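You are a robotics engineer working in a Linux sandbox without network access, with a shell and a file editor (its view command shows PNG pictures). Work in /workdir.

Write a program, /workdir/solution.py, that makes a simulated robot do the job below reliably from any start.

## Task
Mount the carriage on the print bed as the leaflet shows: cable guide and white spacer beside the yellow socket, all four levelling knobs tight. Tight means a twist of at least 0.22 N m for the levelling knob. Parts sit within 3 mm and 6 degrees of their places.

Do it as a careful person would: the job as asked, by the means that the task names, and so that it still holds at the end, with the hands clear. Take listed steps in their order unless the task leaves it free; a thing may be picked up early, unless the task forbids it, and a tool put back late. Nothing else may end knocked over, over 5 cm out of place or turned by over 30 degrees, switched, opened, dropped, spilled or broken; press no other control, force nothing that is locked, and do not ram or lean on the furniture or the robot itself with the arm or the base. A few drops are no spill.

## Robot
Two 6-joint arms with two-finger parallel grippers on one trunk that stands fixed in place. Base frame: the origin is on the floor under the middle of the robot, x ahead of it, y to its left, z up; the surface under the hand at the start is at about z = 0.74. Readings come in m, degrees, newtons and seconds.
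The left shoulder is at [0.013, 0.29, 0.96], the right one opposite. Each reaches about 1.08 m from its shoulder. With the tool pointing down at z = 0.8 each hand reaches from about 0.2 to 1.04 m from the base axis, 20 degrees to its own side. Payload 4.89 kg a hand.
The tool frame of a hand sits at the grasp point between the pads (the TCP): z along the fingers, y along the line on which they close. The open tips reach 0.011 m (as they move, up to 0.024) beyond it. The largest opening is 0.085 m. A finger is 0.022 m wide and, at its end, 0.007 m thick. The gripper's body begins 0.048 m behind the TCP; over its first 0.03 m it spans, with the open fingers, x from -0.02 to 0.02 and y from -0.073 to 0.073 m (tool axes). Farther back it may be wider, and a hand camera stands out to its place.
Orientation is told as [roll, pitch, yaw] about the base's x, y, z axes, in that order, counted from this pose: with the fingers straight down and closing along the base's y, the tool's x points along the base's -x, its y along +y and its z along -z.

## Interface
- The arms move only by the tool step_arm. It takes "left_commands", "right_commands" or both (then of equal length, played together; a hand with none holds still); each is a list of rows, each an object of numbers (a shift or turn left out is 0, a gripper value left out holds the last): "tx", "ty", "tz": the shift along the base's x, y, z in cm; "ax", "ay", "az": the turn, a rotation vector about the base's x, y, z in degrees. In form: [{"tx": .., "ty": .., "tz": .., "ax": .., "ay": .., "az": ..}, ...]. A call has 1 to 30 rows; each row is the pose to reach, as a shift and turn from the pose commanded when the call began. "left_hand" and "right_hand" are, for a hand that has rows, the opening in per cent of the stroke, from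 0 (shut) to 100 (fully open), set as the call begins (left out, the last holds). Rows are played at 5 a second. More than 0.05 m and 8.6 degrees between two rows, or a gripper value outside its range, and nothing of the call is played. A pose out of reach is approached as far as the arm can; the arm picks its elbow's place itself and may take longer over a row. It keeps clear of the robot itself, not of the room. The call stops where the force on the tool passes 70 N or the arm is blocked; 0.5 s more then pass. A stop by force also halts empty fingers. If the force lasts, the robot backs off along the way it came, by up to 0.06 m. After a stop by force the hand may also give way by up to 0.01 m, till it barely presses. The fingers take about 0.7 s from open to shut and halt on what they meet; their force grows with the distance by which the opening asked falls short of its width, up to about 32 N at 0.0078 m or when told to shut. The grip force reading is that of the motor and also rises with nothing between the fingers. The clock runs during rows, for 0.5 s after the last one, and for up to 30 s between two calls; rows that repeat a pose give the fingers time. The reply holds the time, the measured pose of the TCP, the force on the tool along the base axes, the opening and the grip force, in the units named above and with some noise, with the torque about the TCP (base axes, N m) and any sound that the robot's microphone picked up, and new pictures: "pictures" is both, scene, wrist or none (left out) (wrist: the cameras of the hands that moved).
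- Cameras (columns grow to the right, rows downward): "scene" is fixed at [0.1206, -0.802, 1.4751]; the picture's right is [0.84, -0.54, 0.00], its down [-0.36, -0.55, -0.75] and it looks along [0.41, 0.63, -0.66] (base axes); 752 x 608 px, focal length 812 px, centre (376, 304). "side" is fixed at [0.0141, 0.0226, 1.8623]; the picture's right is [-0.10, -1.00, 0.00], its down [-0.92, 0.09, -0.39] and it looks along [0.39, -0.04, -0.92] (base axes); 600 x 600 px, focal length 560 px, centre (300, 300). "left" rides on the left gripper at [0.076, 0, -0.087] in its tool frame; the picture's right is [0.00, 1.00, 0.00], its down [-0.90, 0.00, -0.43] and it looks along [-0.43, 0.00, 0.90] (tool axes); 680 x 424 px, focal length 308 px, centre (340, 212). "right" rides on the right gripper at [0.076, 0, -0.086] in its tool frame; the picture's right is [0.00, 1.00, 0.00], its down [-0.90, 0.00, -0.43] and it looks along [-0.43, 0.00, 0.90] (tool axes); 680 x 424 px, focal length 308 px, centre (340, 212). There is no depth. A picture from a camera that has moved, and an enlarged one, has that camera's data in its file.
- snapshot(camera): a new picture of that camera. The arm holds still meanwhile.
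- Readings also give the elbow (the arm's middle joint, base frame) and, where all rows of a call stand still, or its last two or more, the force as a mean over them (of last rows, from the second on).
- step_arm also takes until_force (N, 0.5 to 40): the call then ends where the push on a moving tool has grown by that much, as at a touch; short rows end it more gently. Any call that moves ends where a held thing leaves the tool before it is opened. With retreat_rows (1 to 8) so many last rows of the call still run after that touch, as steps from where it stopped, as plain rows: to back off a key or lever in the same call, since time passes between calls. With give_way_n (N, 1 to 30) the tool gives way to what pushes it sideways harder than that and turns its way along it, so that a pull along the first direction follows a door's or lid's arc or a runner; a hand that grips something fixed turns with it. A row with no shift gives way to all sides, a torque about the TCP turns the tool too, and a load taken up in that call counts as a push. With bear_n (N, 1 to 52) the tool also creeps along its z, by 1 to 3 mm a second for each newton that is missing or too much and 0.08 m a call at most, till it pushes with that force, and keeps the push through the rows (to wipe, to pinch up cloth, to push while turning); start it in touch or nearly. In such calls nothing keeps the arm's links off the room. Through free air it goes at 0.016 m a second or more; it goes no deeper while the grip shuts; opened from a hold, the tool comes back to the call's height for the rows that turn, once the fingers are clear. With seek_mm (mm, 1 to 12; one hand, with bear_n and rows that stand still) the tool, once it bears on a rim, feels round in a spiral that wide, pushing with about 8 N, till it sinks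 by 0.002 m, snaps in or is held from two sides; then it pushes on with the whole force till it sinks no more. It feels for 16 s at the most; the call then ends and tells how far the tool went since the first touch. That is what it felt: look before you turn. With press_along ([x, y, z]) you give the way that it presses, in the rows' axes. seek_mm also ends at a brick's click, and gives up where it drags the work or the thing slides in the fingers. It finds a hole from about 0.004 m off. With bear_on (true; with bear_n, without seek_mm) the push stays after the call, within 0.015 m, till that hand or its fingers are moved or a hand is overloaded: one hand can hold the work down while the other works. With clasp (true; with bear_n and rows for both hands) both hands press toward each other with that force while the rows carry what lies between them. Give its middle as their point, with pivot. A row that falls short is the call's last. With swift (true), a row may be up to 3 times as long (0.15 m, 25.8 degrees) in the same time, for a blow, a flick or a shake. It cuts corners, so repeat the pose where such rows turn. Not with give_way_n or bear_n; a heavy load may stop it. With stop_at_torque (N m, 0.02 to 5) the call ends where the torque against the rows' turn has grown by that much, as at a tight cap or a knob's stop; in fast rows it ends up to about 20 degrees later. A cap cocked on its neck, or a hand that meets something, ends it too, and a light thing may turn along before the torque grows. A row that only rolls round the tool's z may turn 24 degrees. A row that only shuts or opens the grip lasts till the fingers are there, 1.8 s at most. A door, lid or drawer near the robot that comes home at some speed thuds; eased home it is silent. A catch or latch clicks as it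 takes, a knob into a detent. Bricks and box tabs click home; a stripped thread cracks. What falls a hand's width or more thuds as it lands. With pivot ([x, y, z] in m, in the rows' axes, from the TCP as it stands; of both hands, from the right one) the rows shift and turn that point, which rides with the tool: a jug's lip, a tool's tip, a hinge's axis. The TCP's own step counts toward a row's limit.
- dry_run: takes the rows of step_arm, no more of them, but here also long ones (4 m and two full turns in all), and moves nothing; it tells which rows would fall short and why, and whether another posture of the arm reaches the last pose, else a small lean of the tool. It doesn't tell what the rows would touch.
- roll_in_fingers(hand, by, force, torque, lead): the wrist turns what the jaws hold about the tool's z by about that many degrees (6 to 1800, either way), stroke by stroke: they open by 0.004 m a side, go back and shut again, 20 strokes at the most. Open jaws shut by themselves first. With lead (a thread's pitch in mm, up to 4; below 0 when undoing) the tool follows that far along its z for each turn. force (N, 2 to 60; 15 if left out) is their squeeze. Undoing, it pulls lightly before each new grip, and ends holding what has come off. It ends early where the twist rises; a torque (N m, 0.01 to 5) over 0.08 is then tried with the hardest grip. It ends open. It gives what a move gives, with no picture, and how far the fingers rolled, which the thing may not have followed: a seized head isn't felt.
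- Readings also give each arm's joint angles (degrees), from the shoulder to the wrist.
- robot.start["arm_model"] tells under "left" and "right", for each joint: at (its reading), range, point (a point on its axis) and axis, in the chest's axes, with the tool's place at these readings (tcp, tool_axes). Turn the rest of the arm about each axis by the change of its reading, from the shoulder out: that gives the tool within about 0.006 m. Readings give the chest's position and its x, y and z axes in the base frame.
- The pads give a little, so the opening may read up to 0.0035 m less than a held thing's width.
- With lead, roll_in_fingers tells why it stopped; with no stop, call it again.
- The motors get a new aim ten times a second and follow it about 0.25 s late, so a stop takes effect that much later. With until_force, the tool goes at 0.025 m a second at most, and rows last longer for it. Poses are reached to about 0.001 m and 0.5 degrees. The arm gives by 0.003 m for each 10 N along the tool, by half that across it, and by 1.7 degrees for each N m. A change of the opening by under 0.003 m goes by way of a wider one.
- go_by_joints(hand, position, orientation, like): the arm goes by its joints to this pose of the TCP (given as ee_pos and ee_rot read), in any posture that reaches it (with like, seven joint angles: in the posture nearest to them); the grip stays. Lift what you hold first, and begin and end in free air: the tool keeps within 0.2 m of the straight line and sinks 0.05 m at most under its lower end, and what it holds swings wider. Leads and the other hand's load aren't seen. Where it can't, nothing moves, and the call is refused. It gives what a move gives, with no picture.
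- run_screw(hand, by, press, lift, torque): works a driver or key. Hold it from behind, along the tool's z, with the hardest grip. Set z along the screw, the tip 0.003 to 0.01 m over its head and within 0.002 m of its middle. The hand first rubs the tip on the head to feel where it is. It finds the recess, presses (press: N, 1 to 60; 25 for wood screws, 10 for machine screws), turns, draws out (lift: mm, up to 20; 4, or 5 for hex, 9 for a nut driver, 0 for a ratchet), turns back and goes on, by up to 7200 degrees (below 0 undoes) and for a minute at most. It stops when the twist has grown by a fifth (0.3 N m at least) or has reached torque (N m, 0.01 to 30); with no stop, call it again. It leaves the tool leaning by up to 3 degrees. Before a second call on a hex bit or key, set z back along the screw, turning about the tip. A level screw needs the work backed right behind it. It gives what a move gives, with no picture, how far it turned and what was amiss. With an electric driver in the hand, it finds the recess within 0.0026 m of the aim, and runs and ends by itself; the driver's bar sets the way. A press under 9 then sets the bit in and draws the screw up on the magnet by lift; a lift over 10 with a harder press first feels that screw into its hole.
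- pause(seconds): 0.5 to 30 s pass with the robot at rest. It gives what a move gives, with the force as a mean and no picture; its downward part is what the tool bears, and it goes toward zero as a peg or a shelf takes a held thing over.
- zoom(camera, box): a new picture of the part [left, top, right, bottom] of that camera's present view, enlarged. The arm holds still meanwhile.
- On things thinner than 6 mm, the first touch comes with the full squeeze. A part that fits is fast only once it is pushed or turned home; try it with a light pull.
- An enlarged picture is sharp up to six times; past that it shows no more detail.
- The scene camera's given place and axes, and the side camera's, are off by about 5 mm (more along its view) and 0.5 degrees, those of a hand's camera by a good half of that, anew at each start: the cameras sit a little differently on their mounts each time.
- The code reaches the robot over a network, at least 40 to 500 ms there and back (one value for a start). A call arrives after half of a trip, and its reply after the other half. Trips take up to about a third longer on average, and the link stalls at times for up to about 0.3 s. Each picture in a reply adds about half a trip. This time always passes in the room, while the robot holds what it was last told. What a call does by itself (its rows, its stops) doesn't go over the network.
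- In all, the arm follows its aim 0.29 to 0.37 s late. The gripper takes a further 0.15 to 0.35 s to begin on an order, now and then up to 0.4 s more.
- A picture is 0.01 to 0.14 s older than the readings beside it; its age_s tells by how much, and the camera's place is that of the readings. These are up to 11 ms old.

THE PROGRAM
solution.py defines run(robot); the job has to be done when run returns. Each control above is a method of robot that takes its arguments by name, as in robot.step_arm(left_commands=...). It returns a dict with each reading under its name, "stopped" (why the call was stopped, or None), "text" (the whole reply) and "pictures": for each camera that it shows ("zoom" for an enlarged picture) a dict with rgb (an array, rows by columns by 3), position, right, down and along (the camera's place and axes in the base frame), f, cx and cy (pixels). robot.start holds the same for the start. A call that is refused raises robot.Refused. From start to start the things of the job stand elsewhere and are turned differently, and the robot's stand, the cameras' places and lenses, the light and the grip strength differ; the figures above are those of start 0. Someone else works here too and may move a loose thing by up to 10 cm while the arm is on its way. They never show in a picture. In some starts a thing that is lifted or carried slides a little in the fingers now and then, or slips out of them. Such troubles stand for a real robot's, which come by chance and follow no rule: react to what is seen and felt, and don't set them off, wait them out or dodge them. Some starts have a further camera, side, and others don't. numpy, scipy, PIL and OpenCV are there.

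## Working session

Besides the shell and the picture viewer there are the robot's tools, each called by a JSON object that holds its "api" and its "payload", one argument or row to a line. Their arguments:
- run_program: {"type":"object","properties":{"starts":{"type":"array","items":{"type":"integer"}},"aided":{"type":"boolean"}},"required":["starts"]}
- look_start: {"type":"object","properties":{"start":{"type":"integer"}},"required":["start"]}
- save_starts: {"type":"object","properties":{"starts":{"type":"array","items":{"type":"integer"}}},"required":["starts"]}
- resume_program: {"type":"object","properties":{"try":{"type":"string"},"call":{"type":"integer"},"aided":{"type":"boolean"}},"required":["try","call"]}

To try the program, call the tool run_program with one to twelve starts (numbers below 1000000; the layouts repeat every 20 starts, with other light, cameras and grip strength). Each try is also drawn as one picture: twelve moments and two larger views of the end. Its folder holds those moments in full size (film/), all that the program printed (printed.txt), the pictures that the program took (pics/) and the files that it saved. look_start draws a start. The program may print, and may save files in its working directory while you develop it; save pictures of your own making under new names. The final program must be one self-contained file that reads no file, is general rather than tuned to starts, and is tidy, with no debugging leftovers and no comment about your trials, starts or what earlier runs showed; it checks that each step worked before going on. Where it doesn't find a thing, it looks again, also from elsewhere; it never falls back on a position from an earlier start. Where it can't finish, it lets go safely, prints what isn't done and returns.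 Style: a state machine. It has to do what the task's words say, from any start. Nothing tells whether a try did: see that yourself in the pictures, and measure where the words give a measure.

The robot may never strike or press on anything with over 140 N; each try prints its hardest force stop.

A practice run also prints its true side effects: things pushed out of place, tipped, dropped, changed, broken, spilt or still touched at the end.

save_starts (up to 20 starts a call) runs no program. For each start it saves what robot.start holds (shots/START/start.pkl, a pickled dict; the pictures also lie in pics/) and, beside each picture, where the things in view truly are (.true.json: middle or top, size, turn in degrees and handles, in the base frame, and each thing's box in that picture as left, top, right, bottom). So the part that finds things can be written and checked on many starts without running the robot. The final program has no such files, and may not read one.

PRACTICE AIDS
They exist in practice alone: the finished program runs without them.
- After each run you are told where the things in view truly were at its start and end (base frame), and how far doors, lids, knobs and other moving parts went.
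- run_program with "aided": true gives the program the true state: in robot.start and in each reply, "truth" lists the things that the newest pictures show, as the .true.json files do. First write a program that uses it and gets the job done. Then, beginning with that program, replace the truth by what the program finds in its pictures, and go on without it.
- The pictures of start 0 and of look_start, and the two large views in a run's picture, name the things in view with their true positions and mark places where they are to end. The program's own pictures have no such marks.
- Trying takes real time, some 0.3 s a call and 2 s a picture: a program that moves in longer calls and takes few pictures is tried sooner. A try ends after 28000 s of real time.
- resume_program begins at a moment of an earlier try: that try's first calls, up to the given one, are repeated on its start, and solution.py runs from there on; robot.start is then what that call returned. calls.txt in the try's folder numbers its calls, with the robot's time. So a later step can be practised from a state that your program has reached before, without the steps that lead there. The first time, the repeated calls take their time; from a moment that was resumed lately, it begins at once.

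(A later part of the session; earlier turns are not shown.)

```bash
cd /workdir && cat src/d_scene.py
```

```text
# ---------------------------------------------------------------- the parts and the leaflet's steps

@dataclass(frozen=True)
class Grip:
    """A way to hold a part: the hand's yaws and pitches to it, and where the middle of the tips goes."""
    width: float
    yaws: tuple
    heights: tuple
    y: float = 0.0
    pitches: tuple = (0, 10, -10, 20, -20, 30)
    price: float = 0.0


@dataclass(frozen=True, eq=False)
class Kind:
    name: str
    shape: Shape
    pattern: Pattern
    poses: tuple      # how it may lie where its pattern is found
    turns: tuple      # turns about its own z that leave it as it was
    grips: tuple

    @property
    def is_round(self):
        return len(self.turns) > 2


@dataclass(eq=False)
class Part(Thing):
    kind: Kind


@dataclass(frozen=True)
class Step:
    kind: Kind
    seat: tuple       # in the bed's frame

    def __str__(self):
        return f"the {self.kind.name} at {self.seat[:2]} mm on the bed"


def spacer_kind(name, shape, pattern):
    lying = [frame_at(z=8, yaw=yaw, pitch=90) @ frame_at(z=-shape.height / 2) for yaw in range(0, 360, 30)]
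    return Kind(name, shape, pattern, (np.eye(4), *lying), ALL_ROUND, (Grip(16, ALL_ROUND, (4, 6.5, 9)),))


ALL_ROUND = tuple(range(0, 360, 15))
LYING_GRIP = Grip(16, (0, 180), (7.5, 8.5), pitches=(-30, -35, -25))
THE_GUIDE = Kind("cable guide", GUIDE, GUIDE_PATTERN, tuple(frame_at(yaw=yaw) @ frame_at(y=-11.5) for yaw in (0, 180)),
                 (0,), (Grip(24, (90, -90), (4.5, 7, 9.5), y=24), Grip(20, (0, 180), (7, 9.5), y=24, price=3)))
THE_WHITE = spacer_kind("white spacer", WHITE_SPACER, WHITE_PATTERN)
THE_ORANGE = spacer_kind("orange spacer", ORANGE_SPACER, ORANGE_PATTERN)
THE_CARRIAGE = Kind("carriage", CARRIAGE, CARRIAGE_PATTERN, (np.eye(4),), (0, 180), (Grip(20, (90, -90), (8, 11)),))
THE_KNOB = Kind("levelling knob", KNOB, KNOB_PATTERN, (np.eye(4),), ALL_ROUND, (Grip(39.5, ALL_ROUND, (4, 6.5, 9)),))
KINDS = (THE_CARRIAGE, THE_KNOB, THE_GUIDE, THE_ORANGE, THE_WHITE)      # each masks those after it

STEPS = (Step(THE_GUIDE, (*STUDS[0], 0)),
         Step(THE_WHITE, (*STUDS[0], GUIDE.prisms[0].high)),
         *(Step(THE_ORANGE, (*STUDS[i], 0)) for i in (1, 3, 2)),
         Step(THE_CARRIAGE, (0, 0, CARRIAGE_SEAT)),
         *(Step(THE_KNOB, (*STUDS[i], KNOB_SEAT)) for i in (0, 2, 1, 3)))


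def apart(first, second):
    return norm((first.middle - second.middle)[:2])


# ---------------------------------------------------------------- what is known of the table

class Scene:
    def __init__(self):
        self.bed = self.leaflet = None
        self.trays, self.loose, self.done = [], [], []

    @property
    def level(self):
        return self.bed.place[2] - BED_THICKNESS if self.bed else TABLE_GUESS

    def seated(self, step):
        return Part(step.kind.shape, self.bed.frame @ frame_at(*step.seat), step.kind)

    @property
    def landmarks(self):
        """The leaflet, the socket and what is mounted: things that hide others or look like them."""
        socket = Thing(Shape((SOCKET,)), self.bed.frame)
        return [thing for thing in (self.leaflet, socket, *map(self.seated, self.done)) if thing]

    def obstacles(self, but=None):
        things = (Thing(TABLE, frame_at(z=self.level)), self.bed, self.leaflet, *self.trays, *self.loose,
                  *(self.seated(step) for step in self.done if step is not but))
        return Obstacles([thing for thing in things if thing and thing is not but])

    def resting(self, view, frame):
        """A frame found in the view, moved along the line of sight onto whatever bears it."""
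        floors = [(self.seated(step), prism) for step in self.done if step.kind is THE_CARRIAGE
                  for prism in CARRIAGE.prisms[:3]]
        floors += [(self.bed, BED.prisms[0]), *((tray, TRAY.prisms[1]) for tray in self.trays)]
        sight = (frame[:3, 3] - view.eye) / (frame[2, 3] - view.eye[2])
        for thing, prism in floors:
            place = view.eye + sight * (thing.place[2] + prism.high - view.eye[2])
            if prism.side_distance(apply(inv(thing.frame), place)) < 0:
                return frame_at(*place, yaw_of(frame))
        return frame_at(*(view.eye + sight * (self.level - view.eye[2])), yaw_of(frame))

    def identify(self, view, kind, frame):
        """The part in that one of its poses which fits the picture best, or None if none fits."""
        fits = []
        for pose in kind.poses:
            turn = 0 if kind.is_round and tilt_of(pose) < 45 else 12
            part = Part(kind.shape, self.resting(view, frame) @ pose, kind)
            fits.append(refine(view, part, (5, 5, 0, 0, 0, turn), coarsest=4))
            if not turn and fits[-1][1] > 0.33:
                break
        part, agreement = max(fits, key=lambda fit: fit[1])
        log('   seen', kind.name, part.middle, stance_of(part.frame)[3:5], np.array([a for _, a in fits]))  #D
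        return part if agreement > 0.12 else None

    def note_trays(self, views, centre, half):
        found = [match for view in views for match in search(view, TRAY_PATTERN, np.r_[centre, self.level], half)]
        fresh = []
        for frame, _ in sorted(found, key=lambda match: -match[1]):
            tray = Thing(TRAY, frame)
            if all(apart(tray, other) > 200 for other in (self.bed, *fresh)):
                fresh.append(tray)
        self.trays = fresh + [tray for tray in self.trays if all(apart(tray, other) > 200 for other in fresh)]
        log('trays', [stance_of(t.frame)[:4] for t in self.trays])  #D

    def note_parts(self, view, centre, half):
        """Bring the trays' edges and the loose parts round a place up to date; gives the parts seen."""
        self.trays = [refine(view, tray, (3, 3, 0, 0, 0, 1), others=self.loose, tint=not_wood)[0] for tray in self.trays]
        log('   trays', [stance_of(t.frame)[:4] for t in self.trays])  #D
        wanted = {step.kind for step in STEPS if step not in self.done}
        seen = []
        for kind in (kind for kind in KINDS if kind in wanted):
            behind = [thing for thing in self.landmarks + seen if thing.shape is not CARRIAGE or kind is THE_WHITE]
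            matches = search(view, kind.pattern, np.r_[centre, self.level + 2], half, behind)
            seen += filter(None, (self.identify(view, kind, frame) for frame, _ in matches))
        self.loose = seen + [part for part in self.loose if all(apart(part, other) > 14 for other in seen)]
        return seen

    def note_bed(self, view, others=()):
        frame, seen = fit_bed(view, self.bed.frame, [*self.landmarks, *others])
        log('bed', seen, (stance_of(frame) - stance_of(self.bed.frame))[:4])  #D
        if seen < 10:
            raise Trouble("the bed is not where it was")
        self.bed = self.bed.at(frame)


# ---------------------------------------------------------------- planning

GRASP_ROOM = 8.0      # how much wider than the part the fingers come down
OVER_STUDS = 14.0     # how far over the studs' tops things are carried
KNOB_OPENING = 50.0


@dataclass(frozen=True, eq=False)
class Plan:
    """Where the hand takes or leaves a part, with the fingers' opening there."""
    stance: np.ndarray
    opening: float
    drop: float = 0.0      # how far the part sinks by itself once it is let go


def cheapest(offers, surcharge):
    """The plans of (price, plan) offers, by price plus surcharge; a surcharge of None rules a plan out."""
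    heap = [(price, False, index) for index, (price, _) in enumerate(offers)]
    heapq.heapify(heap)
    while heap:
        price, complete, index = heapq.heappop(heap)
        if complete:
            yield offers[index][1]
        elif (extra := surcharge(offers[index][1])) is not None:
            heapq.heappush(heap, (price + extra, True, index))


def held_as(part, stance):
    """The part in the frame of a hand that has gripped it from this stance; a spacer has either end up."""
    frame = inv(frame_at(*stance)) @ part.frame
    return part.at(frame if frame[2, 2] > 0 else frame @ frame_at(z=part.shape.height, pitch=180))


def grasps(scene, hand, part, failed):
    """Ways to take a part that keep clear of everything else, the best first."""
    base, grips = part.frame, part.kind.grips
    if tilt_of(part.frame) > 45:
        base, grips = frame_at(*(part.middle - 8 * UP), yaw_of(part.frame @ frame_at(pitch=-90))), (LYING_GRIP,)
    offers = []
    for grip in grips:
        for yaw, pitch, height, offset in product(grip.yaws, grip.pitches, grip.heights, (0, -3, 3, -6, 6)):
            tips = base @ frame_at(y=grip.y) @ frame_at(yaw=yaw) @ frame_at(offset, 0, height, pitch=pitch)
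            stance = hand.stance_for(tips @ frame_at(z=finger_length(grip.width)))
            price = (grip.price + abs(pitch - grip.pitches[0]) / 10 + (height - grip.heights[0]) / 3 + abs(offset) / 6
                     + abs(stance[3]) / 200 + 3 * sum(abs(stance[3] - other[3]) < 25 for other in failed))
            offers.append((price, Plan(stance, grip.width + GRASP_ROOM)))
    others, itself = scene.obstacles(but=part), Obstacles([part])

    def surcharge(plan):
        if not hand.may_reach(plan.stance):
            return None
        frame = frame_at(*plan.stance)
        opened, shut = bare_hand(frame, plan.opening), bare_hand(frame, plan.opening - GRASP_ROOM)
        gap = min(others.gap(*opened, shut[0]), itself.gap(*opened))
        return max(0.0, 3.5 - gap) if gap > 1.2 else None

    return cheapest(offers, surcharge)


def line_in_sight(scene, hand, stance, load):
    """How firmly a picture from this stance would fix the bed."""
    frame = frame_at(*stance)
    things = [*scene.landmarks, bare_hand(frame, 30)[0], load.at(frame @ load.frame)]
    return firmness(hand.would_see(stance, apply(scene.bed.frame, LINE_POINTS), things))


def rest_height(step):
    """How high over the bed a part comes to rest when it is slid onto its stud."""
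    return step.seat[2] + (THREAD_LENGTH if step.kind is THE_KNOB else 0)


def over_stud(step, plan, gap):
    return raised(plan.stance, STUD_TOP + gap - rest_height(step) - plan.drop)


def mounts(scene, hand, load, width, step):
    """Ways to put a load onto its stud, the best first."""
    offers = []
    for turn, (drop, room) in product(step.kind.turns, ((0, 7), (0, 4), (2, 7), (4, 7), (6, 7))):
        rest = scene.bed.frame @ frame_at(*step.seat[:2], rest_height(step) + drop, turn)
        stance = hand.stance_for(rest @ inv(load.frame))
        offers.append((abs(stance[3] - hand.stance[3]) / 100 + 0.8 * drop + (7 - room) / 3, Plan(stance, width + room, drop)))
    obstacles = scene.obstacles()

    def surcharge(plan):
        over = over_stud(step, plan, OVER_STUDS)
        if not (hand.may_reach(plan.stance) and hand.may_reach(over)):
            return None
        gap = obstacles.gap(*bare_hand(frame_at(*plan.stance), plan.opening))
        return max(0.0, 3 - gap) + max(0, 25 - line_in_sight(scene, hand, over, load)) / 10 if gap > 0 else None

    return cheapest(offers, surcharge)


def bed_viewpoint(scene, hand, over):
    """A stance near the one over the stud from which the bed is well seen past the load."""
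    obstacles = scene.obstacles()
    stances = [shifted(over, back * (0.3 * UP - heading(over[3]))) for back in (0, 30, 60, 90)]
    free = [stance for stance in stances[1:] if hand.may_reach(stance) and obstacles.gap(*hand.solids(stance)) > 6]
    return max([over, *free], key=lambda stance: min(line_in_sight(scene, hand, stance, hand.load), 25))


def sweeps(scene, hand, step):
    """Runs of stances, in the order of turning, through which the hand can screw a knob down; the longest first."""
    knob = scene.seated(step)
    middle = np.r_[knob.place + (THE_KNOB.grips[0].heights[0] + finger_length(40)) * UP, 0, 0, 0]
    stances = [middle + [0, 0, 0, hand.pan(middle)[0] - 24 * turn, 0, 0] for turn in range(-6, 7)]
    obstacles = scene.obstacles(but=step)
    free = [hand.may_reach(stance) and obstacles.gap(*bare_hand(frame_at(*stance), KNOB_OPENING)) > 2 for stance in stances]
    for count in range(len(stances), 3, -1):
        for first in range(len(stances) - count + 1):
            if all(free[first:first + count]):
                yield stances[first:first + count]


def lifted(scene, hand, stance):
    """The stance, raised till the hand and its load pass over everything but the leaflet."""
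    lowest = min(thing.skin[:, 2].min() for thing in hand.solids(stance))
    return raised(stance, max(0.0, scene.level + BED_THICKNESS + STUD_TOP + OVER_STUDS - lowest))


def route_to(scene, hand, goal):
    """Stances that lead up, across and down to the goal, clear of everything."""
    start, end = lifted(scene, hand, hand.stance), lifted(scene, hand, goal)
    obstacles = scene.obstacles()
    margin = min(7.0, *(obstacles.gap(*hand.solids(stance)) - 1 for stance in (start, end)))
    for back, up in ((0, 0), (0, 30), (80, 30), (-80, 30), (160, 60), (0, 150), (100, 150), (0, 300), (150, 300)):
        detour = [hand.within_reach(shifted(stance, [-back, 0, up])) for stance in (start, end) if up]
        route = [start, *detour, end]
        if (all(obstacles.gap(*hand.solids(stance)) > margin for stance in along(route, shift=15))
                and hand.reaches([*route, goal])):
            log('route', (back, up), goal) if up else None  #D
            return [*route, goal]
    return None
```

```bash
cd /workdir && cat src/e_job.py; cat dev/devlog.py dev/build.py
```

```text
# ---------------------------------------------------------------- the job

# Viewpoints are (x, y, height over the table, yaw, pitch). All but the first lie round the bed's
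# middle, and their y and yaw are those for the right hand.
OVERVIEWS = tuple((500, y, 390, 0, pitch) for y in (-100, 150, -350) for pitch in (20, -12))
LEAFLET_VIEWS = ((40, -30, 360, 0, -12), (0, -180, 380, 0, -15), (0, 120, 380, 0, -15))
BED_VIEWS = ((30, 0, 260, 0, 8), (40, -50, 260, 45, 8))
CALIBRATION_VIEWS = ((70, -100, 210, 0, 22), (90, 30, 190, 80, 10), (-70, -60, 100, 90, 0), (-60, 80, 210, 0, -18),
                     (60, 70, 100, 0, 0), (80, -30, 190, -80, 10), (40, -80, 100, -90, 0))
SURVEYS = (((30, -330, 320, 0, 25), (30, -330, 320, 0, 0)),
           ((30, -80, 320, 0, 25), (30, -80, 320, 0, 0)),
           ((-40, -400, 320, 60, 20), (150, -250, 320, -50, 15)),
           ((30, 220, 320, 0, 25), (30, 220, 320, 0, 0)))

SNUG_TORQUE, TIGHT_TORQUE = 0.1, 0.35
TROUBLES_PER_STEP, INSERT_TRIES = 6, 4


class State(Enum):
    RISE = auto()
    FIND_BED = auto()
    CHOOSE = auto()
    SURVEY = auto()
    APPROACH = auto()
    GRASP = auto()
    CARRY = auto()
    REGRIP = auto()
    INSERT = auto()
    CHECK = auto()
    TIGHTEN = auto()
    INSPECT = auto()
    RECOVER = auto()
    WITHDRAW = auto()
    END = auto()


class Job:
    """The state machine; each state has a method of its name, which gives the next state."""

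    def __init__(self, robot):
        self.robot = robot
        self.left, self.right = Hand(robot, "left"), Hand(robot, "right")
        self.hand = self.right
        self.scene = Scene()
        self.tight = []
        self.part = self.origin = None
        self.troubles, self.misses, self.failed_grasps = 0, 0, []

    def run(self):
        state = State.RISE
        while state is not State.END:
            log('STATE', state.name, self.step)  #D
            try:
                state = getattr(self, state.name.lower())()
            except (Trouble, self.robot.Refused) as trouble:
                print(f"Trouble in {state.name}: {trouble}")
                log(f"Trouble in {state.name}: {trouble}")  #D
                self.troubles += 1
                if state is State.WITHDRAW:
                    break
                state = State.RECOVER if self.troubles <= TROUBLES_PER_STEP else State.WITHDRAW
        self.report()

    def report(self):
        undone = [f"{step} is not mounted" for step in STEPS if step not in self.scene.done]
        undone += [f"{step} is not tight" for step in self.scene.done if self.needs_tightening(step)]
        print("Not done: " + "; ".join(undone) if undone else "The carriage is mounted and all four knobs are tight.")

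    def needs_tightening(self, step):
        return step.kind is THE_KNOB and step not in self.tight

    @property
    def step(self):
        """The first step that is not finished."""
        return next((step for step in STEPS if step not in self.scene.done or self.needs_tightening(step)), None)

    def step_finished(self):
        self.troubles, self.failed_grasps = 0, []
        return State.CHOOSE

    # ------------------------------------------------------------ moving about

    def travel(self, goal, opening=None):
        route = route_to(self.scene, self.hand, goal)
        if route is None:
            raise Trouble(f"the {self.hand.side} hand finds no clear way")
        self.hand.go(*route, opening=opening)

    def park(self):
        hand = self.hand
        self.travel(np.r_[hand.shoulder[:2] + [330, 100 * hand.outward], self.scene.level + 410, 0, 0, 0])

    def use(self, hand):
        if hand is not self.hand:
            self.park()
            self.hand = hand

    def hand_for(self, place):
        return self.left if place[1] > self.scene.bed.place[1] + 150 else self.right

    def views_from(self, viewpoints, centre, points=None):
        """Pictures from those of the viewpoints that the hand can get to."""
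        hand, mirror = self.hand, -self.hand.outward
        for x, y, height, yaw, pitch in viewpoints:
            stance = np.array([centre[0] + x, centre[1] + mirror * y, self.scene.level + height, mirror * yaw, pitch, 0])
            if route := route_to(self.scene, hand, hand.within_reach(stance)):
                hand.go(*route, opening=FULL_OPENING)
                yield hand.look(points)

    def calibrate_camera(self):
        """Learn how the camera sits on the hand from views of the bed."""
        hand, scene = self.hand, self.scene
        if hand.calibrated:
            return
        views = list(self.views_from(CALIBRATION_VIEWS, scene.bed.place, apply(scene.bed.frame, LINE_POINTS)))
        result = calibrate(views, scene.bed.frame) if len(views) >= 5 else None
        if result is None:
            raise Trouble("the views of the bed disagree")
        frame, hand.mount_error = result
        scene.bed, hand.calibrated = scene.bed.at(frame), True

    def measure_load(self):
        """See how the part sits in the fingers, where it may have slid."""
        hand = self.hand
        part, axes = hand.carried, frame_at(yaw=hand.stance[3])[:3, :3]
        view = hand.look(part.skin)
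        turn = 0 if part.kind.is_round else 1
        steady, steady_fit = refine(view, part, (1.5, 1, 0.4, 0, 0.5, turn), axes)
        slid, slid_fit = refine(view, part, (4, 1, 4, 0, 8, turn), axes, coarsest=4)
        log('load', stance_of(hand.load.frame), '->', stance_of(inv(view.hand) @ steady.frame), steady_fit, stance_of(inv(view.hand) @ slid.frame), slid_fit)  #D
        if max(steady_fit, slid_fit) < 0.15:
            raise Trouble(f"the {part.kind.name} is not seen in the fingers")
        hand.load = part.at(inv(view.hand) @ (slid if slid_fit > steady_fit + 0.05 else steady).frame)

    def set_down(self, places):
        """Put the load down at the first of these frames that the hand can get to."""
        hand, scene = self.hand, self.scene
        obstacles, opening = scene.obstacles(), hand.width + GRASP_ROOM
        for frame in places:
            stance = hand.stance_for(frame @ inv(hand.load.frame))
            if obstacles.gap(*bare_hand(frame_at(*stance), opening)) > 0 and (route := route_to(scene, hand, raised(stance, 20))):
                hand.go(*route)
                hand.feel(raised(stance, -4))
                scene.loose.append(hand.carried)
                hand.release(opening)
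                return
        raise Trouble("there is no place to put the part down")

    # ------------------------------------------------------------ the states

    def rise(self):
        for hand in (self.left, self.right):
            hand.go(raised(hand.stance, max(0.0, TABLE_GUESS + 400 - hand.stance[2])))
        self.hand = self.left
        return State.FIND_BED

    def find_bed(self):
        scene = self.scene
        self.use(self.right)
        for view in self.views_from(OVERVIEWS, (0, 0)):
            if found := search(view, BED_PATTERN, np.array([600, 0, scene.level + BED_THICKNESS]), 500):
                scene.bed = Thing(BED, found[0][0])
                break
        else:
            raise Trouble("the bed is nowhere to be seen")
        for view in self.views_from(LEAFLET_VIEWS, scene.bed.place):
            if found := search(view, LEAFLET_PATTERN, scene.bed.place + [260, 0, -BED_THICKNESS], 200):
                scene.leaflet = Thing(LEAFLET, found[0][0] @ frame_at(pitch=-LEAFLET_SLOPE))
                log('leaflet', stance_of(scene.leaflet.frame), found[0][1])  #D
                break
        for view in self.views_from(BED_VIEWS, scene.bed.place):
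            frame, seen = fit_bed(view, scene.bed.frame, spans=(15, 6, 3, 1.5), sink=0 if self.hand.calibrated else 10)
            log('bed found', stance_of(frame), seen)  #D
            if seen >= 15 and (frame := turned_to_socket(view, frame)) is not None:
                scene.bed = scene.bed.at(frame)
                self.calibrate_camera()
                return State.CHOOSE
        raise Trouble("the bed's socket is not seen")

    def choose(self):
        step = self.step
        if step is None:
            return State.INSPECT
        if step in self.scene.done:
            return State.TIGHTEN
        seat = self.scene.seated(step)
        parts = [part for part in self.scene.loose if part.kind is step.kind]
        self.part = min(parts, key=lambda part: apart(part, seat) + 1000 * (tilt_of(part.frame) > 45), default=None)
        return State.APPROACH if self.part else State.SURVEY

    def survey(self):
        scene, kind = self.scene, self.step.kind
        self.use(self.left if kind is THE_CARRIAGE else self.right)
        self.calibrate_camera()
        for viewpoints in SURVEYS:
            views = list(self.views_from(viewpoints, scene.bed.place))
            centre = self.hand.stance[:2]
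            scene.note_trays(views, centre, 250)
            for view in views:
                scene.note_parts(view, centre, 330)
            if any(part.kind is kind for part in scene.loose):
                return State.CHOOSE
        raise Trouble(f"no {kind.name} is to be seen")

    def approach(self):
        """Look at the part from close by, as it may have been moved."""
        scene, part = self.scene, self.part
        self.use(self.hand_for(part.place))
        self.calibrate_camera()
        plan = self.best_grasp()
        self.travel(self.hand.within_reach(shifted(plan.stance, 90 * frame_at(*plan.stance)[:3, 2])), plan.opening)
        seen = scene.note_parts(self.hand.look(), part.middle[:2], 130)
        self.part = next((other for other in seen if other.kind is part.kind and apart(other, part) < 14), None)
        if self.part is None:
            raise Trouble(f"the {part.kind.name} is not where it was")
        return State.GRASP

    def best_grasp(self):
        """The best grasp within reach, if possible one with which the part can be mounted."""
        hand, scene, spare = self.hand, self.scene, None
        for _, plan in zip(range(40), grasps(scene, hand, self.part, self.failed_grasps)):
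            load = held_as(self.part, plan.stance)
            mountable = any(mounts(scene, hand, load, plan.opening - GRASP_ROOM, self.step))
            if (mountable or not spare) and route_to(scene, hand, plan.stance):
                if mountable:
                    return plan
                spare = plan
        if not spare:
            raise Trouble(f"there is no room to grip the {self.part.kind.name}")
        return spare

    def grasp(self):
        hand, part = self.hand, self.part
        plan = self.best_grasp()
        log('grasp', plan.stance, plan.opening)  #D
        above = raised(plan.stance, 22)
        self.travel(above, plan.opening)
        hand.settle(above, 0.9)
        self.failed_grasps.append(plan.stance)
        hand.feel(plan.stance)
        if hand.stance[2] - plan.stance[2] > 3.5:
            raise Trouble(f"the fingers met something beside the {part.kind.name}")
        hand.grip(0)
        log('shut', hand.width, hand.stance - plan.stance, hand.reading('grasp_force'))  #D
        if not -3.5 < hand.width - (plan.opening - GRASP_ROOM) < 1.5:
            hand.grip(plan.opening)
            raise Trouble(f"the fingers did not close on the {part.kind.name} as they should")
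        self.failed_grasps.pop()
        load = held_as(part, plan.stance)
        miss = apply(inv(hand.frame), plan.stance[:3])
        hand.load = load.at(frame_at(miss[0], 0, miss[2]) @ load.frame)
        self.origin, self.misses = hand.carried.frame, 0
        self.scene.loose.remove(part)
        return State.CARRY

    def best_mount(self):
        hand, step = self.hand, self.step
        plans = mounts(self.scene, hand, hand.load, hand.width, step)
        return next((plan for _, plan in zip(range(12), plans) if route_to(self.scene, hand, plan.stance)), None)

    def carry(self):
        """Bring the part near its stud, and measure both the bed and the part."""
        hand, scene = self.hand, self.scene
        plan = self.best_mount()
        if plan is None:
            return State.REGRIP
        self.travel(bed_viewpoint(scene, hand, over_stud(self.step, plan, OVER_STUDS)))
        scene.note_bed(hand.look(), [hand.carried])
        self.measure_load()
        return State.INSERT

    def regrip(self):
        """Put the part down where it is free all round, to take it anew."""
        places = [self.origin]
        if self.step.kind in (THE_GUIDE, THE_WHITE, THE_ORANGE):
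            places = [self.scene.bed.frame @ frame_at(yaw=yaw) for yaw in range(0, 360, 45)] + places
        self.set_down(places)
        self.troubles += 1
        return State.CHOOSE if self.troubles <= TROUBLES_PER_STEP else State.WITHDRAW

    def insert(self):
        hand, step = self.hand, self.step
        plan = self.best_mount()
        if plan is None:
            return State.REGRIP
        entry = over_stud(step, plan, 3)
        self.travel(entry)
        hand.settle(entry, 0.6, apply(hand.load.frame, [(x, y, 0) for x, y, *_ in step.kind.shape.holes]))
        bottom = raised(plan.stance, 0 if plan.drop else -2)
        hand.feel(bottom)
        log('insert', plan.stance, plan.opening, plan.drop, 'left', hand.stance[2] - plan.stance[2], 'of', entry[2] - plan.stance[2], 'off', apply(inv(self.scene.seated(step).frame), hand.carried.place), hand.reading('ft_force'))  #D
        if self.misses >= 2 and hand.stance[2] > entry[2] - 7:
            hand.seek()
            log('seek', hand.stance - plan.stance)  #D
        if entry[2] - 7 > hand.stance[2] > plan.stance[2] + 2.5:
            hand.feel(raised(hand.stance, bottom[2] - hand.stance[2]), force=10)
            log('push', hand.stance - plan.stance)  #D
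        if hand.stance[2] < plan.stance[2] + 2.5:
            hand.release(plan.opening)
            return State.CHECK
        self.misses += 1
        if self.misses >= INSERT_TRIES:
            raise Trouble(f"the {step.kind.name} does not go onto its stud")
        return State.CARRY

    def in_place(self, step, height, view):
        """Does the picture show the part on its stud at this height?"""
        scene = self.scene
        expected = scene.seated(Step(step.kind, (*step.seat[:2], height)))
        others = [thing for thing in scene.landmarks if apart(thing, expected) > 1 or thing.shape is not expected.shape]
        part, agreement = refine(view, expected, (0.7, 0.7, 2, 0, 0, 0 if step.kind.is_round else 4), others=others)
        miss = stance_of(inv(expected.frame) @ part.frame)
        log('in place', step, miss[:4], agreement)  #D
        return agreement > 0.15 and norm(miss[:3]) < 2.8 and abs(miss[3]) < 5

    def check(self):
        hand, step = self.hand, self.step
        for height in (55, 40):
            hand.go(hand.within_reach(raised(hand.stance, height)))
            if self.in_place(step, rest_height(step), hand.look(self.scene.seated(step).skin)):
                self.scene.done.append(step)
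                return self.step_finished()
        raise Trouble(f"{step} is not in its place")

    def tighten(self):
        hand, scene, step = self.hand, self.scene, self.step
        scene.note_bed(hand.look())
        for sweep in sweeps(scene, hand, step):
            route = route_to(scene, hand, raised(sweep[0], THREAD_LENGTH + 20))
            if route and hand.reaches([*route, *sweep]):
                break
        else:
            raise Trouble("there is no room to turn the knob")
        log('sweep', sweep[0], sweep[-1][3])  #D
        hand.go(*route, opening=KNOB_OPENING)
        hand.settle(route[-1], 0.7)
        hand.feel(raised(sweep[0], THREAD_LENGTH))
        self.screw_down(sweep[0][3], sweep[-1][3])
        hand.grip(KNOB_OPENING)
        hand.go(hand.within_reach(raised(hand.stance, 55)))
        scene.note_bed(hand.look())
        if not self.in_place(step, KNOB_SEAT, hand.look(scene.seated(step).skin)):
            raise Trouble(f"{step} has not gone down")
        self.tight.append(step)
        return self.step_finished()

    def screw_down(self, first_yaw, last_yaw):
        """Run the knob down with a light grip, then pull it tight with the hardest one."""
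        hand, turned = self.hand, 0.0
        while turned < 1.5 * 360 * THREAD_LENGTH / THREAD_PITCH:
            start = hand.stance[3]
            snug = hand.twist(last_yaw - start, 35, lead=THREAD_PITCH, stop_at_torque=SNUG_TORQUE)
            turned += max(start - hand.stance[3], 45)
            log('stroke', turned, snug, hand.stance, hand.width, hand.reading('ft_force'), hand.reading('ft_torque'))  #D
            hand.twist(first_yaw - hand.stance[3], KNOB_OPENING)
            if snug and self.pull_tight():
                return
        raise Trouble("the knob does not get tight")

    def pull_tight(self):
        """Tells whether the knob stood the full torque twice."""
        hand, stops = self.hand, 0
        for _ in range(3):
            start = hand.stance[3]
            hand.grip(0)
            stops += hand.twist(-45, 0, step=2.5, stop_at_torque=TIGHT_TORQUE)
            log('pull', start - hand.stance[3], stops, hand.width, hand.reading('grasp_force'), hand.reading('ft_force'), hand.reading('ft_torque'))  #D
            hand.grip(KNOB_OPENING)
            if stops == 2:
                return True
            hand.twist(start - hand.stance[3], KNOB_OPENING)
        return False

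    def inspect(self):
        """A last look at the whole."""
        scene = self.scene
        for view in self.views_from(BED_VIEWS, scene.bed.place, apply(scene.bed.frame, 1.1 * LINE_POINTS)):
            scene.note_bed(view)
            doubtful = [step for step in STEPS if step.kind not in (THE_WHITE, THE_ORANGE)
                        and not self.in_place(step, step.seat[2], view)]
            if not doubtful:
                return State.WITHDRAW
        print("The last look did not confirm " + ", ".join(map(str, doubtful)))
        return State.WITHDRAW

    def let_go(self):
        hand = self.hand
        if hand.load:
            hand.grip(0)
            self.set_down([self.origin])
        hand.go(lifted(self.scene, hand, hand.stance))

    def recover(self):
        """Empty the hand, forget where the loose things were and look at everything anew."""
        self.let_go()
        self.scene.loose = []
        return State.FIND_BED

    def withdraw(self):
        self.let_go()
        self.park()
        return State.END


def run(robot):
    Job(robot).run()
np.set_printoptions(precision=2, suppress=True, linewidth=220)
_T = [0.0, 0]
def log(*a):
    with open('log.txt', 'a') as f: print('[%.0f]' % _T[0], *[round(x, 2) if isinstance(x, float) else x for x in a], file=f)
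def trace(hand):
    r = hand.reply
    _T[0] = r['time']
    odd = [l for l in r['text'].split('\n') if not l.startswith(('left_', 'right_', 'chest', 'time', 'left joints', 'right joints')) and l.strip()]
    if odd and r['time'] > 0: log('   >>', ' | '.join(odd)[:230].replace("; the commanded pose now lies on the row's line, as far along as the tool got", '').replace('; the commanded pose is now the measured one', ''))
_N = [0]
def keep(view, hand):
    import pickle
    _N[0] += 1
    log('PIC', _N[0], hand.side, hand.stance, hand.width)
    with open('views.pkl', 'ab') as f:
        pickle.dump(dict(n=_N[0], side=hand.side, mount=hand.stated_mount, error=hand.mount_error, width=hand.width, load=hand.load and (hand.load.kind.name, hand.load.frame)), f)
"""build.py dev|final [extra file replacing d_job]"""
import sys,glob,re
mode=sys.argv[1]; fs=sorted(glob.glob('/workdir/src/[a-z]_*.py'))
extra=[a for a in sys.argv[2:]]
src=''.join(open(f).read() for f in fs)
if mode=='final':
    src=''.join(l for l in src.splitlines(True) if not l.rstrip().endswith('#D'))
else:
    src+='\n\n'+open('/workdir/dev/devlog.py').read()+''.join('\n\n'+open(e).read() for e in extra)
open('/workdir/solution.py','w').write(src); compile(src,'solution.py','exec'); print(len(src.splitlines()),'lines')
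```

```bash
cd /workdir && python dev/build.py dev
```

```text
1440 lines
```

{"api": "run_program", "payload": {
  "starts": [0,5]
}}

```text
start 0: the program ran to its end; ended at 525 s after 332 calls; force stops 0; side effects: none; picture: runs/014_start0/film.png
truly, at the start (base frame, m): heated print bed middle [0.417, 0.076, 0.761], turned -89.0 degrees; cable guide middle [0.487, -0.343, 0.751], turned -97.0 degrees; short spacer middle [0.436, -0.369, 0.751], turned -72.0 degrees; tall spacer middle [0.535, -0.167, 0.753], turned -80.0 degrees; tall spacer middle [0.483, -0.278, 0.753], turned -42.0 degrees; tall spacer middle [0.364, -0.367, 0.753], turned 87.0 degrees; bed carriage middle [0.439, 0.365, 0.755], turned -93.0 degrees; levelling knob middle [0.389, -0.159, 0.751], turned -21.0 degrees; levelling knob middle [0.341, -0.219, 0.751], turned -60.0 degrees; levelling knob middle [0.465, -0.188, 0.751], turned 70.0 degrees; levelling knob middle [0.429, -0.261, 0.751], turned -97.0 degrees; print bed leaflet middle [0.69, -0.039, 0.873], turned -94.0 degrees; print bed fittings tray middle [0.424, -0.265, 0.746], turned -97.0 degrees; print bed parts tray middle [0.439, 0.365, 0.746], turned -93.0 degrees
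truly, at the end (base frame, m): heated print bed middle [0.417, 0.076, 0.761], turned -89.0 degrees; cable guide middle [0.508, 0.158, 0.754], turned -90.0 degrees; short spacer middle [0.496, 0.157, 0.757], turned -149.0 degrees; tall spacer middle [0.535, -0.167, 0.753], turned -80.0 degrees; tall spacer middle [0.483, -0.278, 0.753], turned -42.0 degrees; tall spacer middle [0.364, -0.367, 0.753], turned 87.0 degrees; bed carriage middle [0.439, 0.365, 0.755], turned -93.0 degrees; levelling knob middle [0.389, -0.159, 0.751], turned -21.0 degrees; levelling knob middle [0.341, -0.219, 0.751], turned -60.0 degrees; levelling knob middle [0.465, -0.188, 0.751], turned 70.0 degrees; levelling knob middle [0.429, -0.261, 0.751], turned -97.0 degrees; print bed parts tray middle [0.439, 0.365, 0.746], turned -93.0 degrees
Trouble in CHECK: the white spacer at (-80, 80) mm on the bed is not in its place
Trouble in SURVEY: no white spacer is to be seen
Trouble in SURVEY: no white spacer is to be seen
Trouble in SURVEY: no white spacer is to be seen
Trouble in SURVEY: no white spacer is to be seen
Trouble in SURVEY: no white spacer is to be seen
Trouble in SURVEY: no white spacer is to be seen
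Not done: the white spacer at (-80, 80) mm on the bed is not mounted; the orange spacer at (80, 80) mm on the bed is not mounted; the orange spacer at (-80, -80) mm on the bed is not mounted; the orange spacer at (80, -80) mm on the bed is not mounted; the carriage at (0, 0) mm on the bed is not mounted; the levelling knob at (-80, 80) mm on the bed is not mounted; the levelling knob at (80, -80) mm on the bed is not mounted; the levelling knob at (80, 80) mm on the bed is not mounted; the levelling knob at (-80, -80) mm on the bed is not mounted

start 5: the program ran to its end; ended at 320 s after 287 calls; force stops 0; side effects: none; picture: runs/014_start5/film.png
truly, at the start (base frame, m): heated print bed middle [0.634, 0.014, 0.761], turned -80.0 degrees; cable guide middle [0.685, -0.382, 0.751], turned -90.0 degrees; short spacer middle [0.639, -0.353, 0.751], turned 9.0 degrees; tall spacer middle [0.688, -0.146, 0.749], turned -136.0 degrees; tall spacer middle [0.698, -0.292, 0.753], turned -90.0 degrees; tall spacer middle [0.569, -0.404, 0.753], turned 65.0 degrees; bed carriage middle [0.63, 0.313, 0.755], turned -93.0 degrees; levelling knob middle [0.544, -0.212, 0.751], turned -110.0 degrees; levelling knob middle [0.512, -0.3, 0.751], turned 180.0 degrees; levelling knob middle [0.619, -0.236, 0.751], turned -90.0 degrees; levelling knob middle [0.618, -0.306, 0.751], turned -90.0 degrees; print bed parts tray middle [0.63, 0.313, 0.746], turned -93.0 degrees; print bed fittings tray middle [0.613, -0.311, 0.746], turned -90.0 degrees; print bed leaflet middle [0.891, 0.004, 0.873], turned -89.0 degrees
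truly, at the end (base frame, m): heated print bed middle [0.634, 0.014, 0.761], turned -80.0 degrees; cable guide middle [0.711, 0.108, 0.754], turned -81.0 degrees; short spacer middle [0.7, 0.105, 0.757], turned 36.0 degrees; tall spacer middle [0.688, -0.146, 0.749], turned -136.0 degrees; tall spacer middle [0.698, -0.292, 0.753], turned -90.0 degrees; tall spacer middle [0.569, -0.404, 0.753], turned 65.0 degrees; bed carriage middle [0.63, 0.313, 0.755], turned -93.0 degrees; levelling knob middle [0.544, -0.212, 0.751], turned -110.0 degrees; levelling knob middle [0.512, -0.3, 0.751], turned 180.0 degrees; levelling knob middle [0.619, -0.236, 0.751], turned -90.0 degrees; levelling knob middle [0.618, -0.306, 0.751], turned -90.0 degrees; print bed leaflet middle [0.891, 0.004, 0.873], turned -89.0 degrees; print bed parts tray middle [0.63, 0.313, 0.746], turned -93.0 degrees; print bed fittings tray middle [0.613, -0.311, 0.746], turned -90.0 degrees
Trouble in CHECK: the white spacer at (-80, 80) mm on the bed is not in its place
solution.py:869: UserWarning: Gimbal lock detected. Setting third angle to zero since it is not possible to uniquely determine all angles.
  seen += filter(None, (self.identify(view, kind, frame) for frame, _ in matches))
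Trouble in APPROACH: there is no room to grip the white spacer
Trouble in FIND_BED: the left hand finds no clear way
Trouble in FIND_BED: the left hand finds no clear way
Trouble in FIND_BED: the left hand finds no clear way
Trouble in FIND_BED: the left hand finds no clear way
Trouble in FIND_BED: the left hand finds no clear way
Trouble in WITHDRAW: the left hand finds no clear way
Not done: the white spacer at (-80, 80) mm on the bed is not mounted; the orange spacer at (80, 80) mm on the bed is not mounted; the orange spacer at (-80, -80) mm on the bed is not mounted; the orange spacer at (80, -80) mm on the bed is not mounted; the carriage at (0, 0) mm on the bed is not mounted; the levelling knob at (-80, 80) mm on the bed is not mounted; the levelling knob at (80, -80) mm on the bed is not mounted; the levelling knob at (80, 80) mm on the bed is not mounted; the levelling knob at (-80, -80) mm on the bed is not mounted
```

```bash
cd /workdir && head -150 runs/014_start0/log.txt | cut -c1-260; ls runs/014_start0/pics | head -50
```

```text
[0] STATE RISE the cable guide at (-80, 80) mm on the bed
[4] STATE FIND_BED the cable guide at (-80, 80) mm on the bed
[12] PIC 1 right [ 500.  -100.5 1129.8    0.2   20.     0.2] 85.4
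[15] PIC 2 right [ 456.3   47.  1100.5   -0.2  -12.1    0.1] 85.4
[15] leaflet [598.03 -29.36 740.    -3.39 -63.    -0.  ] 1.0
[18] PIC 3 right [ 447.6   77.1 1000.1   -0.1    8.     0. ] 85.4
[18] bed found [420.75  79.25 738.12   0.71   0.     0.  ] 42
[18] socket [-0.15 -0.17 -0.14  1.05]
[20] PIC 4 right [491.  -20.2 940.9  -0.1  22.2   0. ] 85.4
[24] PIC 5 right [510.1 109.5 920.8  80.2   9.9  -0.3] 85.4
[27] PIC 6 right [350.9  18.1 831.8  90.1   0.3   0.1] 85.4
[32] PIC 7 right [361.6 160.2 941.3  -0.2 -18.4   0.3] 85.4
[34] PIC 8 right [480.3 147.9 830.   -0.1  -0.1  -0.2] 85.4
[38] PIC 9 right [500.6  50.8 921.3 -80.   10.1   0. ] 85.4
[41] PIC 10 right [459.8  -1.1 831.9 -90.    0.   -0.1] 85.4
[41] calib [416.95  76.25 746.56 -89.44   0.     0.  ] [-2.77 -1.58 -8.63 -0.05 -0.07  0.15] [201, 195, 150, 143, 125, 179, 125]
[41] STATE CHOOSE the cable guide at (-80, 80) mm on the bed
[41] STATE SURVEY the cable guide at (-80, 80) mm on the bed
[47] PIC 11 right [ 447.2 -253.8 1059.1    0.3   25.     0.1] 85.4
[50] PIC 12 right [ 447.5 -253.3 1060.2   -0.2    0.1    0.2] 85.4
[50] trays [array([ 422.91, -263.86,  739.56,   83.54])]
[50]    trays [array([ 423.35, -264.15,  739.56,   83.39])]
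[50]    seen levelling knob [ 340.34 -218.66  751.06] [0. 0.] [0.53]
[50]    seen levelling knob [ 388.32 -159.3   751.06] [0. 0.] [0.49]
[50]    seen levelling knob [ 428.85 -260.14  751.06] [0. 0.] [0.53]
[50]    seen levelling knob [ 464.29 -188.14  751.06] [0. 0.] [0.51]
[50]    seen cable guide [ 474.92 -341.18  751.06] [-96.22   0.  ] [0.24 0.35]
[50]    seen orange spacer [ 534.62 -166.74  752.56] [0. 0.] [0.33]
[50]    seen orange spacer [ 363.15 -366.53  752.56] [0. 0.] [0.28 0.14 0.12 0.14 0.11 0.12 0.15 0.1  0.12 0.11 0.13 0.11 0.14]
[50]    seen orange spacer [ 482.14 -277.58  752.56] [0. 0.] [0.27 0.13 0.11 0.11 0.12 0.13 0.16 0.16 0.14 0.12 0.11 0.11 0.13]
[50]    seen white spacer [ 435.73 -369.28  751.06] [0. 0.] [0.37]
[50]    trays [array([ 423.23, -264.94,  739.56,   83.62])]
[50]    seen levelling knob [ 340.09 -219.33  751.06] [0. 0.] [0.52]
[50]    seen levelling knob [ 388.24 -159.84  751.06] [0. 0.] [0.47]
[50]    seen levelling knob [ 428.53 -260.78  751.06] [0. 0.] [0.5]
[50]    seen levelling knob [ 464.32 -188.43  751.06] [0. 0.] [0.48]
[50]    seen cable guide [ 474.95 -341.6   751.06] [-96.26   0.  ] [0.24 0.35]
[50]    seen orange spacer [ 534.48 -167.26  752.56] [0. 0.] [0.33 0.16 0.18 0.17 0.19 0.14 0.15 0.16 0.17 0.15 0.18 0.17 0.15]
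[50]    seen orange spacer [ 363.32 -367.17  752.56] [0. 0.] [0.31 0.15 0.12 0.13 0.16 0.12 0.14 0.16 0.14 0.11 0.15 0.12 0.15]
[50]    seen orange spacer [ 482.51 -278.15  752.56] [0. 0.] [0.28 0.1  0.11 0.13 0.13 0.13 0.14 0.14 0.13 0.14 0.11 0.11 0.11]
[50]    seen white spacer [ 435.41 -369.5   751.06] [0. 0.] [0.36]
[50] STATE CHOOSE the cable guide at (-80, 80) mm on the bed
[50] STATE APPROACH the cable guide at (-80, 80) mm on the bed
[67] PIC 13 right [ 499.8 -344.2  861.1   -6.3    0.    -0.1] 31.5
[67]    trays [array([ 424.84, -265.92,  739.56,   83.34])]
[67]    seen levelling knob [ 429.19 -260.22  751.06] [0. 0.] [0.5]
[67]    seen cable guide [ 474.94 -341.25  751.06] [-96.84   0.  ] [0.21 0.44]
[67]    seen orange spacer [ 482.59 -277.61  752.56] [0. 0.] [0.51]
[67]    seen white spacer [ 435.78 -369.25  751.06] [0. 0.] [0.53]
[67] STATE GRASP the cable guide at (-80, 80) mm on the bed
[67] grasp [ 498.77 -344.1   771.88   -6.84    0.      0.  ] 32.0
[72] settle 1 0.25
[76] shut 24.1 [ 0.03 -0.2   0.32  0.04 -0.3   0.3 ] 31.9
[76] STATE CARRY the cable guide at (-80, 80) mm on the bed
[81] PIC 14 right [520.8 157.4 825.1   0.6   0.2  -0.3] 24.1
[81] bed 43 [ 0.17 -0.22  0.    0.03]
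[81] PIC 15 right [520.8 157.4 825.1   0.6   0.2  -0.3] 24.1
[81] load [-24.05   0.   -28.64 -90.     0.     0.  ] -> [-23.64  -0.1  -28.66 -89.56   0.06   0.23] 0.37 [-23.8   -0.1  -28.89 -89.56   0.07  -1.95] 0.38
[81] STATE INSERT the cable guide at (-80, 80) mm on the bed
[86] settle 1 0.53
[90] insert [520.04 157.05 775.12   0.15   0.23  -0.07] 28.1 0 left 0.28 of 38.7 off [-0.85  0.43  0.14] [-0.2 -1.   2.3]
[91] STATE CHECK the cable guide at (-80, 80) mm on the bed
[92] PIC 16 right [519.6 157.5 828.8   0.1  -0.1   0.1] 28.3
[92] in place the cable guide at (-80, 80) mm on the bed [-1.08 -0.07  1.15 -0.07] 0.36
[92] STATE CHOOSE the white spacer at (-80, 80) mm on the bed
[92] STATE APPROACH the white spacer at (-80, 80) mm on the bed
[99] PIC 17 right [ 436.3 -368.9  861.4   74.9    0.3   -0.1] 23.9
[99]    trays [array([ 422.68, -264.24,  739.56,   83.52])]
[99]    seen orange spacer [ 363.43 -366.35  752.56] [0. 0.] [0.46]
[99]    seen white spacer [ 435.88 -368.51  751.06] [0. 0.] [0.48]
[99] STATE GRASP the white spacer at (-80, 80) mm on the bed
[99] grasp [ 435.88 -368.51  771.76   75.      0.      0.  ] 24.0
[104] settle 1 0.78
[108] shut 15.7 [-0.58  0.41  0.84 -0.1  -0.2  -0.1 ] 31.8
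[108] STATE CARRY the white spacer at (-80, 80) mm on the bed
[113] PIC 18 right [497.4 157.  824.8   0.7   0.2   0. ] 15.7
[113] bed 42 [-0.07  0.02  0.   -0.07]
[113] PIC 19 right [497.4 157.  824.8   0.7   0.2   0. ] 15.7
[113] load [ -0.25   0.   -29.04 -75.     0.     0.  ] -> [ -1.03  -0.13 -28.96 -74.98  -0.18   0.52] 0.35 [ -1.22  -0.19 -28.53 -74.98  -0.33   1.08] 0.36
[113] STATE INSERT the white spacer at (-80, 80) mm on the bed
[118] settle 1 0.24
[121] insert [497.62 156.9  778.51   0.5    0.55   0.04] 22.7 0 left -0.21 of 35.7 off [-0.52  0.01 -0.2 ] [-0.2 -0.9  3.1]
[122] STATE CHECK the white spacer at (-80, 80) mm on the bed
[124] PIC 20 right [497.8 157.5 831.8   0.7   0.9  -0.2] 22.5
[124] in place the white spacer at (-80, 80) mm on the bed [-0.74 -1.47  2.61  0.  ] 0.44
[126] PIC 21 right [498.1 156.6 871.4   0.7   0.9  -0.1] 22.5
[126] in place the white spacer at (-80, 80) mm on the bed [-0.73 -1.44  2.86  0.  ] 0.44
[126] Trouble in CHECK: the white spacer at (-80, 80) mm on the bed is not in its place
[126] STATE RECOVER the white spacer at (-80, 80) mm on the bed
[128] STATE FIND_BED the white spacer at (-80, 80) mm on the bed
[133] PIC 22 right [ 500.   -98.6 1129.7   -0.3   19.7   -0.2] 85.4
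[136] PIC 23 right [ 455.7   45.9 1099.8   -0.1  -11.9   -0.1] 85.4
[136] leaflet [593.7  -33.38 739.56  -3.57 -63.     0.  ] 1.0
[138] PIC 24 right [445.7  78.  999.6   0.2   8.1   0.2] 85.4
[138] bed found [416.74  76.06 746.56   0.56   0.     0.  ] 43
[138] socket [-0.15 -0.17 -0.14  1.08]
[138] STATE CHOOSE the white spacer at (-80, 80) mm on the bed
[138] STATE SURVEY the white spacer at (-80, 80) mm on the bed
[142] PIC 25 right [ 445.9 -254.3 1060.6   -0.    24.8    0.1] 85.4
[144] PIC 26 right [ 447.4 -253.2 1058.8   -0.1    0.2   -0.2] 85.4
[144] trays [array([ 422.66, -263.67,  739.56,   83.47])]
[144]    trays [array([ 422.94, -264.18,  739.56,   83.39])]
[144]    seen levelling knob [ 340.   -218.68  751.06] [0. 0.] [0.53]
[144]    seen levelling knob [ 388.08 -159.17  751.06] [0. 0.] [0.49]
[144]    seen levelling knob [ 428.65 -259.99  751.06] [0. 0.] [0.53]
[144]    seen levelling knob [ 463.97 -187.88  751.06] [0. 0.] [0.52]
[144]    seen orange spacer [ 534.18 -166.65  752.56] [0. 0.] [0.32 0.14 0.15 0.16 0.17 0.14 0.15 0.15 0.15 0.15 0.16 0.16 0.14]
[144]    seen orange spacer [ 362.95 -366.6   752.56] [0. 0.] [0.28 0.15 0.12 0.14 0.13 0.12 0.15 0.11 0.11 0.13 0.13 0.11 0.13]
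[144]    seen orange spacer [ 481.74 -277.3   752.56] [0. 0.] [0.27 0.12 0.12 0.12 0.12 0.14 0.17 0.16 0.15 0.13 0.11 0.11 0.13]
[144]    trays [array([ 423.37, -264.62,  739.56,   83.64])]
[144]    seen levelling knob [ 340.26 -219.02  751.06] [0. 0.] [0.53]
[144]    seen levelling knob [ 388.35 -159.39  751.06] [0. 0.] [0.47]
[144]    seen levelling knob [ 428.73 -260.53  751.06] [0. 0.] [0.51]
[144]    seen levelling knob [ 464.51 -188.12  751.06] [0. 0.] [0.49]
[144]    seen orange spacer [ 534.89 -166.92  752.56] [0. 0.] [0.33 0.17 0.17 0.19 0.2  0.13 0.13 0.16 0.16 0.15 0.19 0.12 0.14]
[144]    seen orange spacer [ 363.2  -366.84  752.56] [0. 0.] [0.31 0.16 0.12 0.11 0.15 0.12 0.13 0.16 0.11 0.1  0.15 0.12 0.14]
[144]    seen orange spacer [ 482.5  -277.85  752.56] [0. 0.] [0.29 0.11 0.11 0.12 0.15 0.14 0.13 0.13 0.13 0.14 0.13 0.12 0.1 ]
[154] PIC 27 right [ 445.3   -3.8 1059.     0.1   24.8    0.1] 85.4
[157] PIC 28 right [ 448.1   -4.5 1060.5    0.1    0.2    0.2] 85.4
[157] trays [array([ 423.37, -264.62,  739.56,   83.64])]
[157]    trays [array([ 422.91, -264.56,  739.56,   83.45])]
[157]    seen levelling knob [ 339.87 -218.79  751.06] [0. 0.] [0.46]
[157]    seen levelling knob [ 388.06 -158.7   751.06] [0. 0.] [0.44]
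[157]    seen levelling knob [ 428.65 -260.46  751.06] [0. 0.] [0.43]
[157]    seen levelling knob [ 464.19 -187.89  751.06] [0. 0.] [0.46]
[157]    seen orange spacer [ 482.18 -277.93  752.56] [0. 0.] [0.35]
[157]    trays [array([ 423.26, -265.3 ,  739.56,   83.62])]
[157]    seen levelling knob [ 340.06 -219.23  751.06] [0. 0.] [0.45]
[157]    seen levelling knob [ 388.19 -159.17  751.06] [0. 0.] [0.44]
[157]    seen levelling knob [ 428.88 -260.96  751.06] [0. 0.] [0.45]
[157]    seen levelling knob [ 464.52 -188.52  751.06] [0. 0.] [0.48]
[157]    seen orange spacer [ 534.84 -167.31  752.56] [0. 0.] [0.3  0.17 0.13 0.13 0.14 0.19 0.19 0.15 0.15 0.13 0.16 0.22 0.22]
[157]    seen orange spacer [ 482.53 -278.56  752.56] [0. 0.] [0.37]
[165] PIC 29 right [ 377.  -322.7 1058.1   59.7   19.7   -0.2] 85.4
[170] PIC 30 right [ 566.2 -175.1 1060.8  -49.8   15.4    0.2] 85.4
[170] trays [array([ 422.37, -264.75,  739.56,   83.36])]
[170]    trays [array([ 422.76, -264.46,  739.56,   83.29])]
[170]    seen levelling knob [ 339.72 -218.67  751.06] [0. 0.] [0.5]
[170]    seen levelling knob [ 388.12 -158.28  751.06] [0. 0.] [0.45]
[170]    seen levelling knob [ 428.56 -260.29  751.06] [0. 0.] [0.48]
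[170]    seen levelling knob [ 464.34 -187.46  751.06] [0. 0.] [0.5]
[170]    seen orange spacer [ 482.01 -277.42  752.56] [0. 0.] [0.3  0.1  0.11 0.12 0.12 0.17 0.18 0.12 0.14 0.13 0.15 0.16 0.15]
[170]    seen orange spacer [ 362.8  -366.3   752.56] [0. 0.] [0.27 0.11 0.08 0.16 0.09 0.08 0.1  0.11 0.08 0.14 0.12 0.06 0.1 ]
[170]    seen orange spacer [ 534.18 -166.81  752.56] [0. 0.] [0.35]
[170]    trays [array([ 422.73, -263.86,  739.56,   83.35])]
[170]    seen levelling knob [ 339.56 -218.97  751.06] [0. 0.] [0.49]
[170]    seen levelling knob [ 387.92 -159.19  751.06] [0. 0.] [0.47]
[170]    seen levelling knob [ 428.6  -260.62  751.06] [0. 0.] [0.47]
[170]    seen levelling knob [ 464.34 -188.09  751.06] [0. 0.] [0.51]
[170]    seen orange spacer [ 534.29 -167.12  752.56] [0. 0.] [0.29 0.14 0.11 0.15 0.17 0.21 0.12 0.14 0.12 0.17 0.12 0.16 0.12]
000_left.json
000_left.png
000_right.json
000_right.png
000_scene.json
000_scene.png
000_side.json
000_side.png
008_right.json
008_right.png
012_right.json
012_right.png
015_right.json
015_right.png
019_zoom.json
019_zoom.png
022_zoom.json
022_zoom.png
026_zoom.json
026_zoom.png
029_zoom.json
029_zoom.png
033_zoom.json
033_zoom.png
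036_zoom.json
036_zoom.png
040_zoom.json
040_zoom.png
044_right.json
044_right.png
047_right.json
047_right.png
052_right.json
052_right.png
065_right.json
065_right.png
066_zoom.json
066_zoom.png
075_zoom.json
075_zoom.png
080_right.json
080_right.png
092_right.json
092_right.png
093_zoom.json
093_zoom.png
102_zoom.json
102_zoom.png
104_zoom.json
104_zoom.png
```

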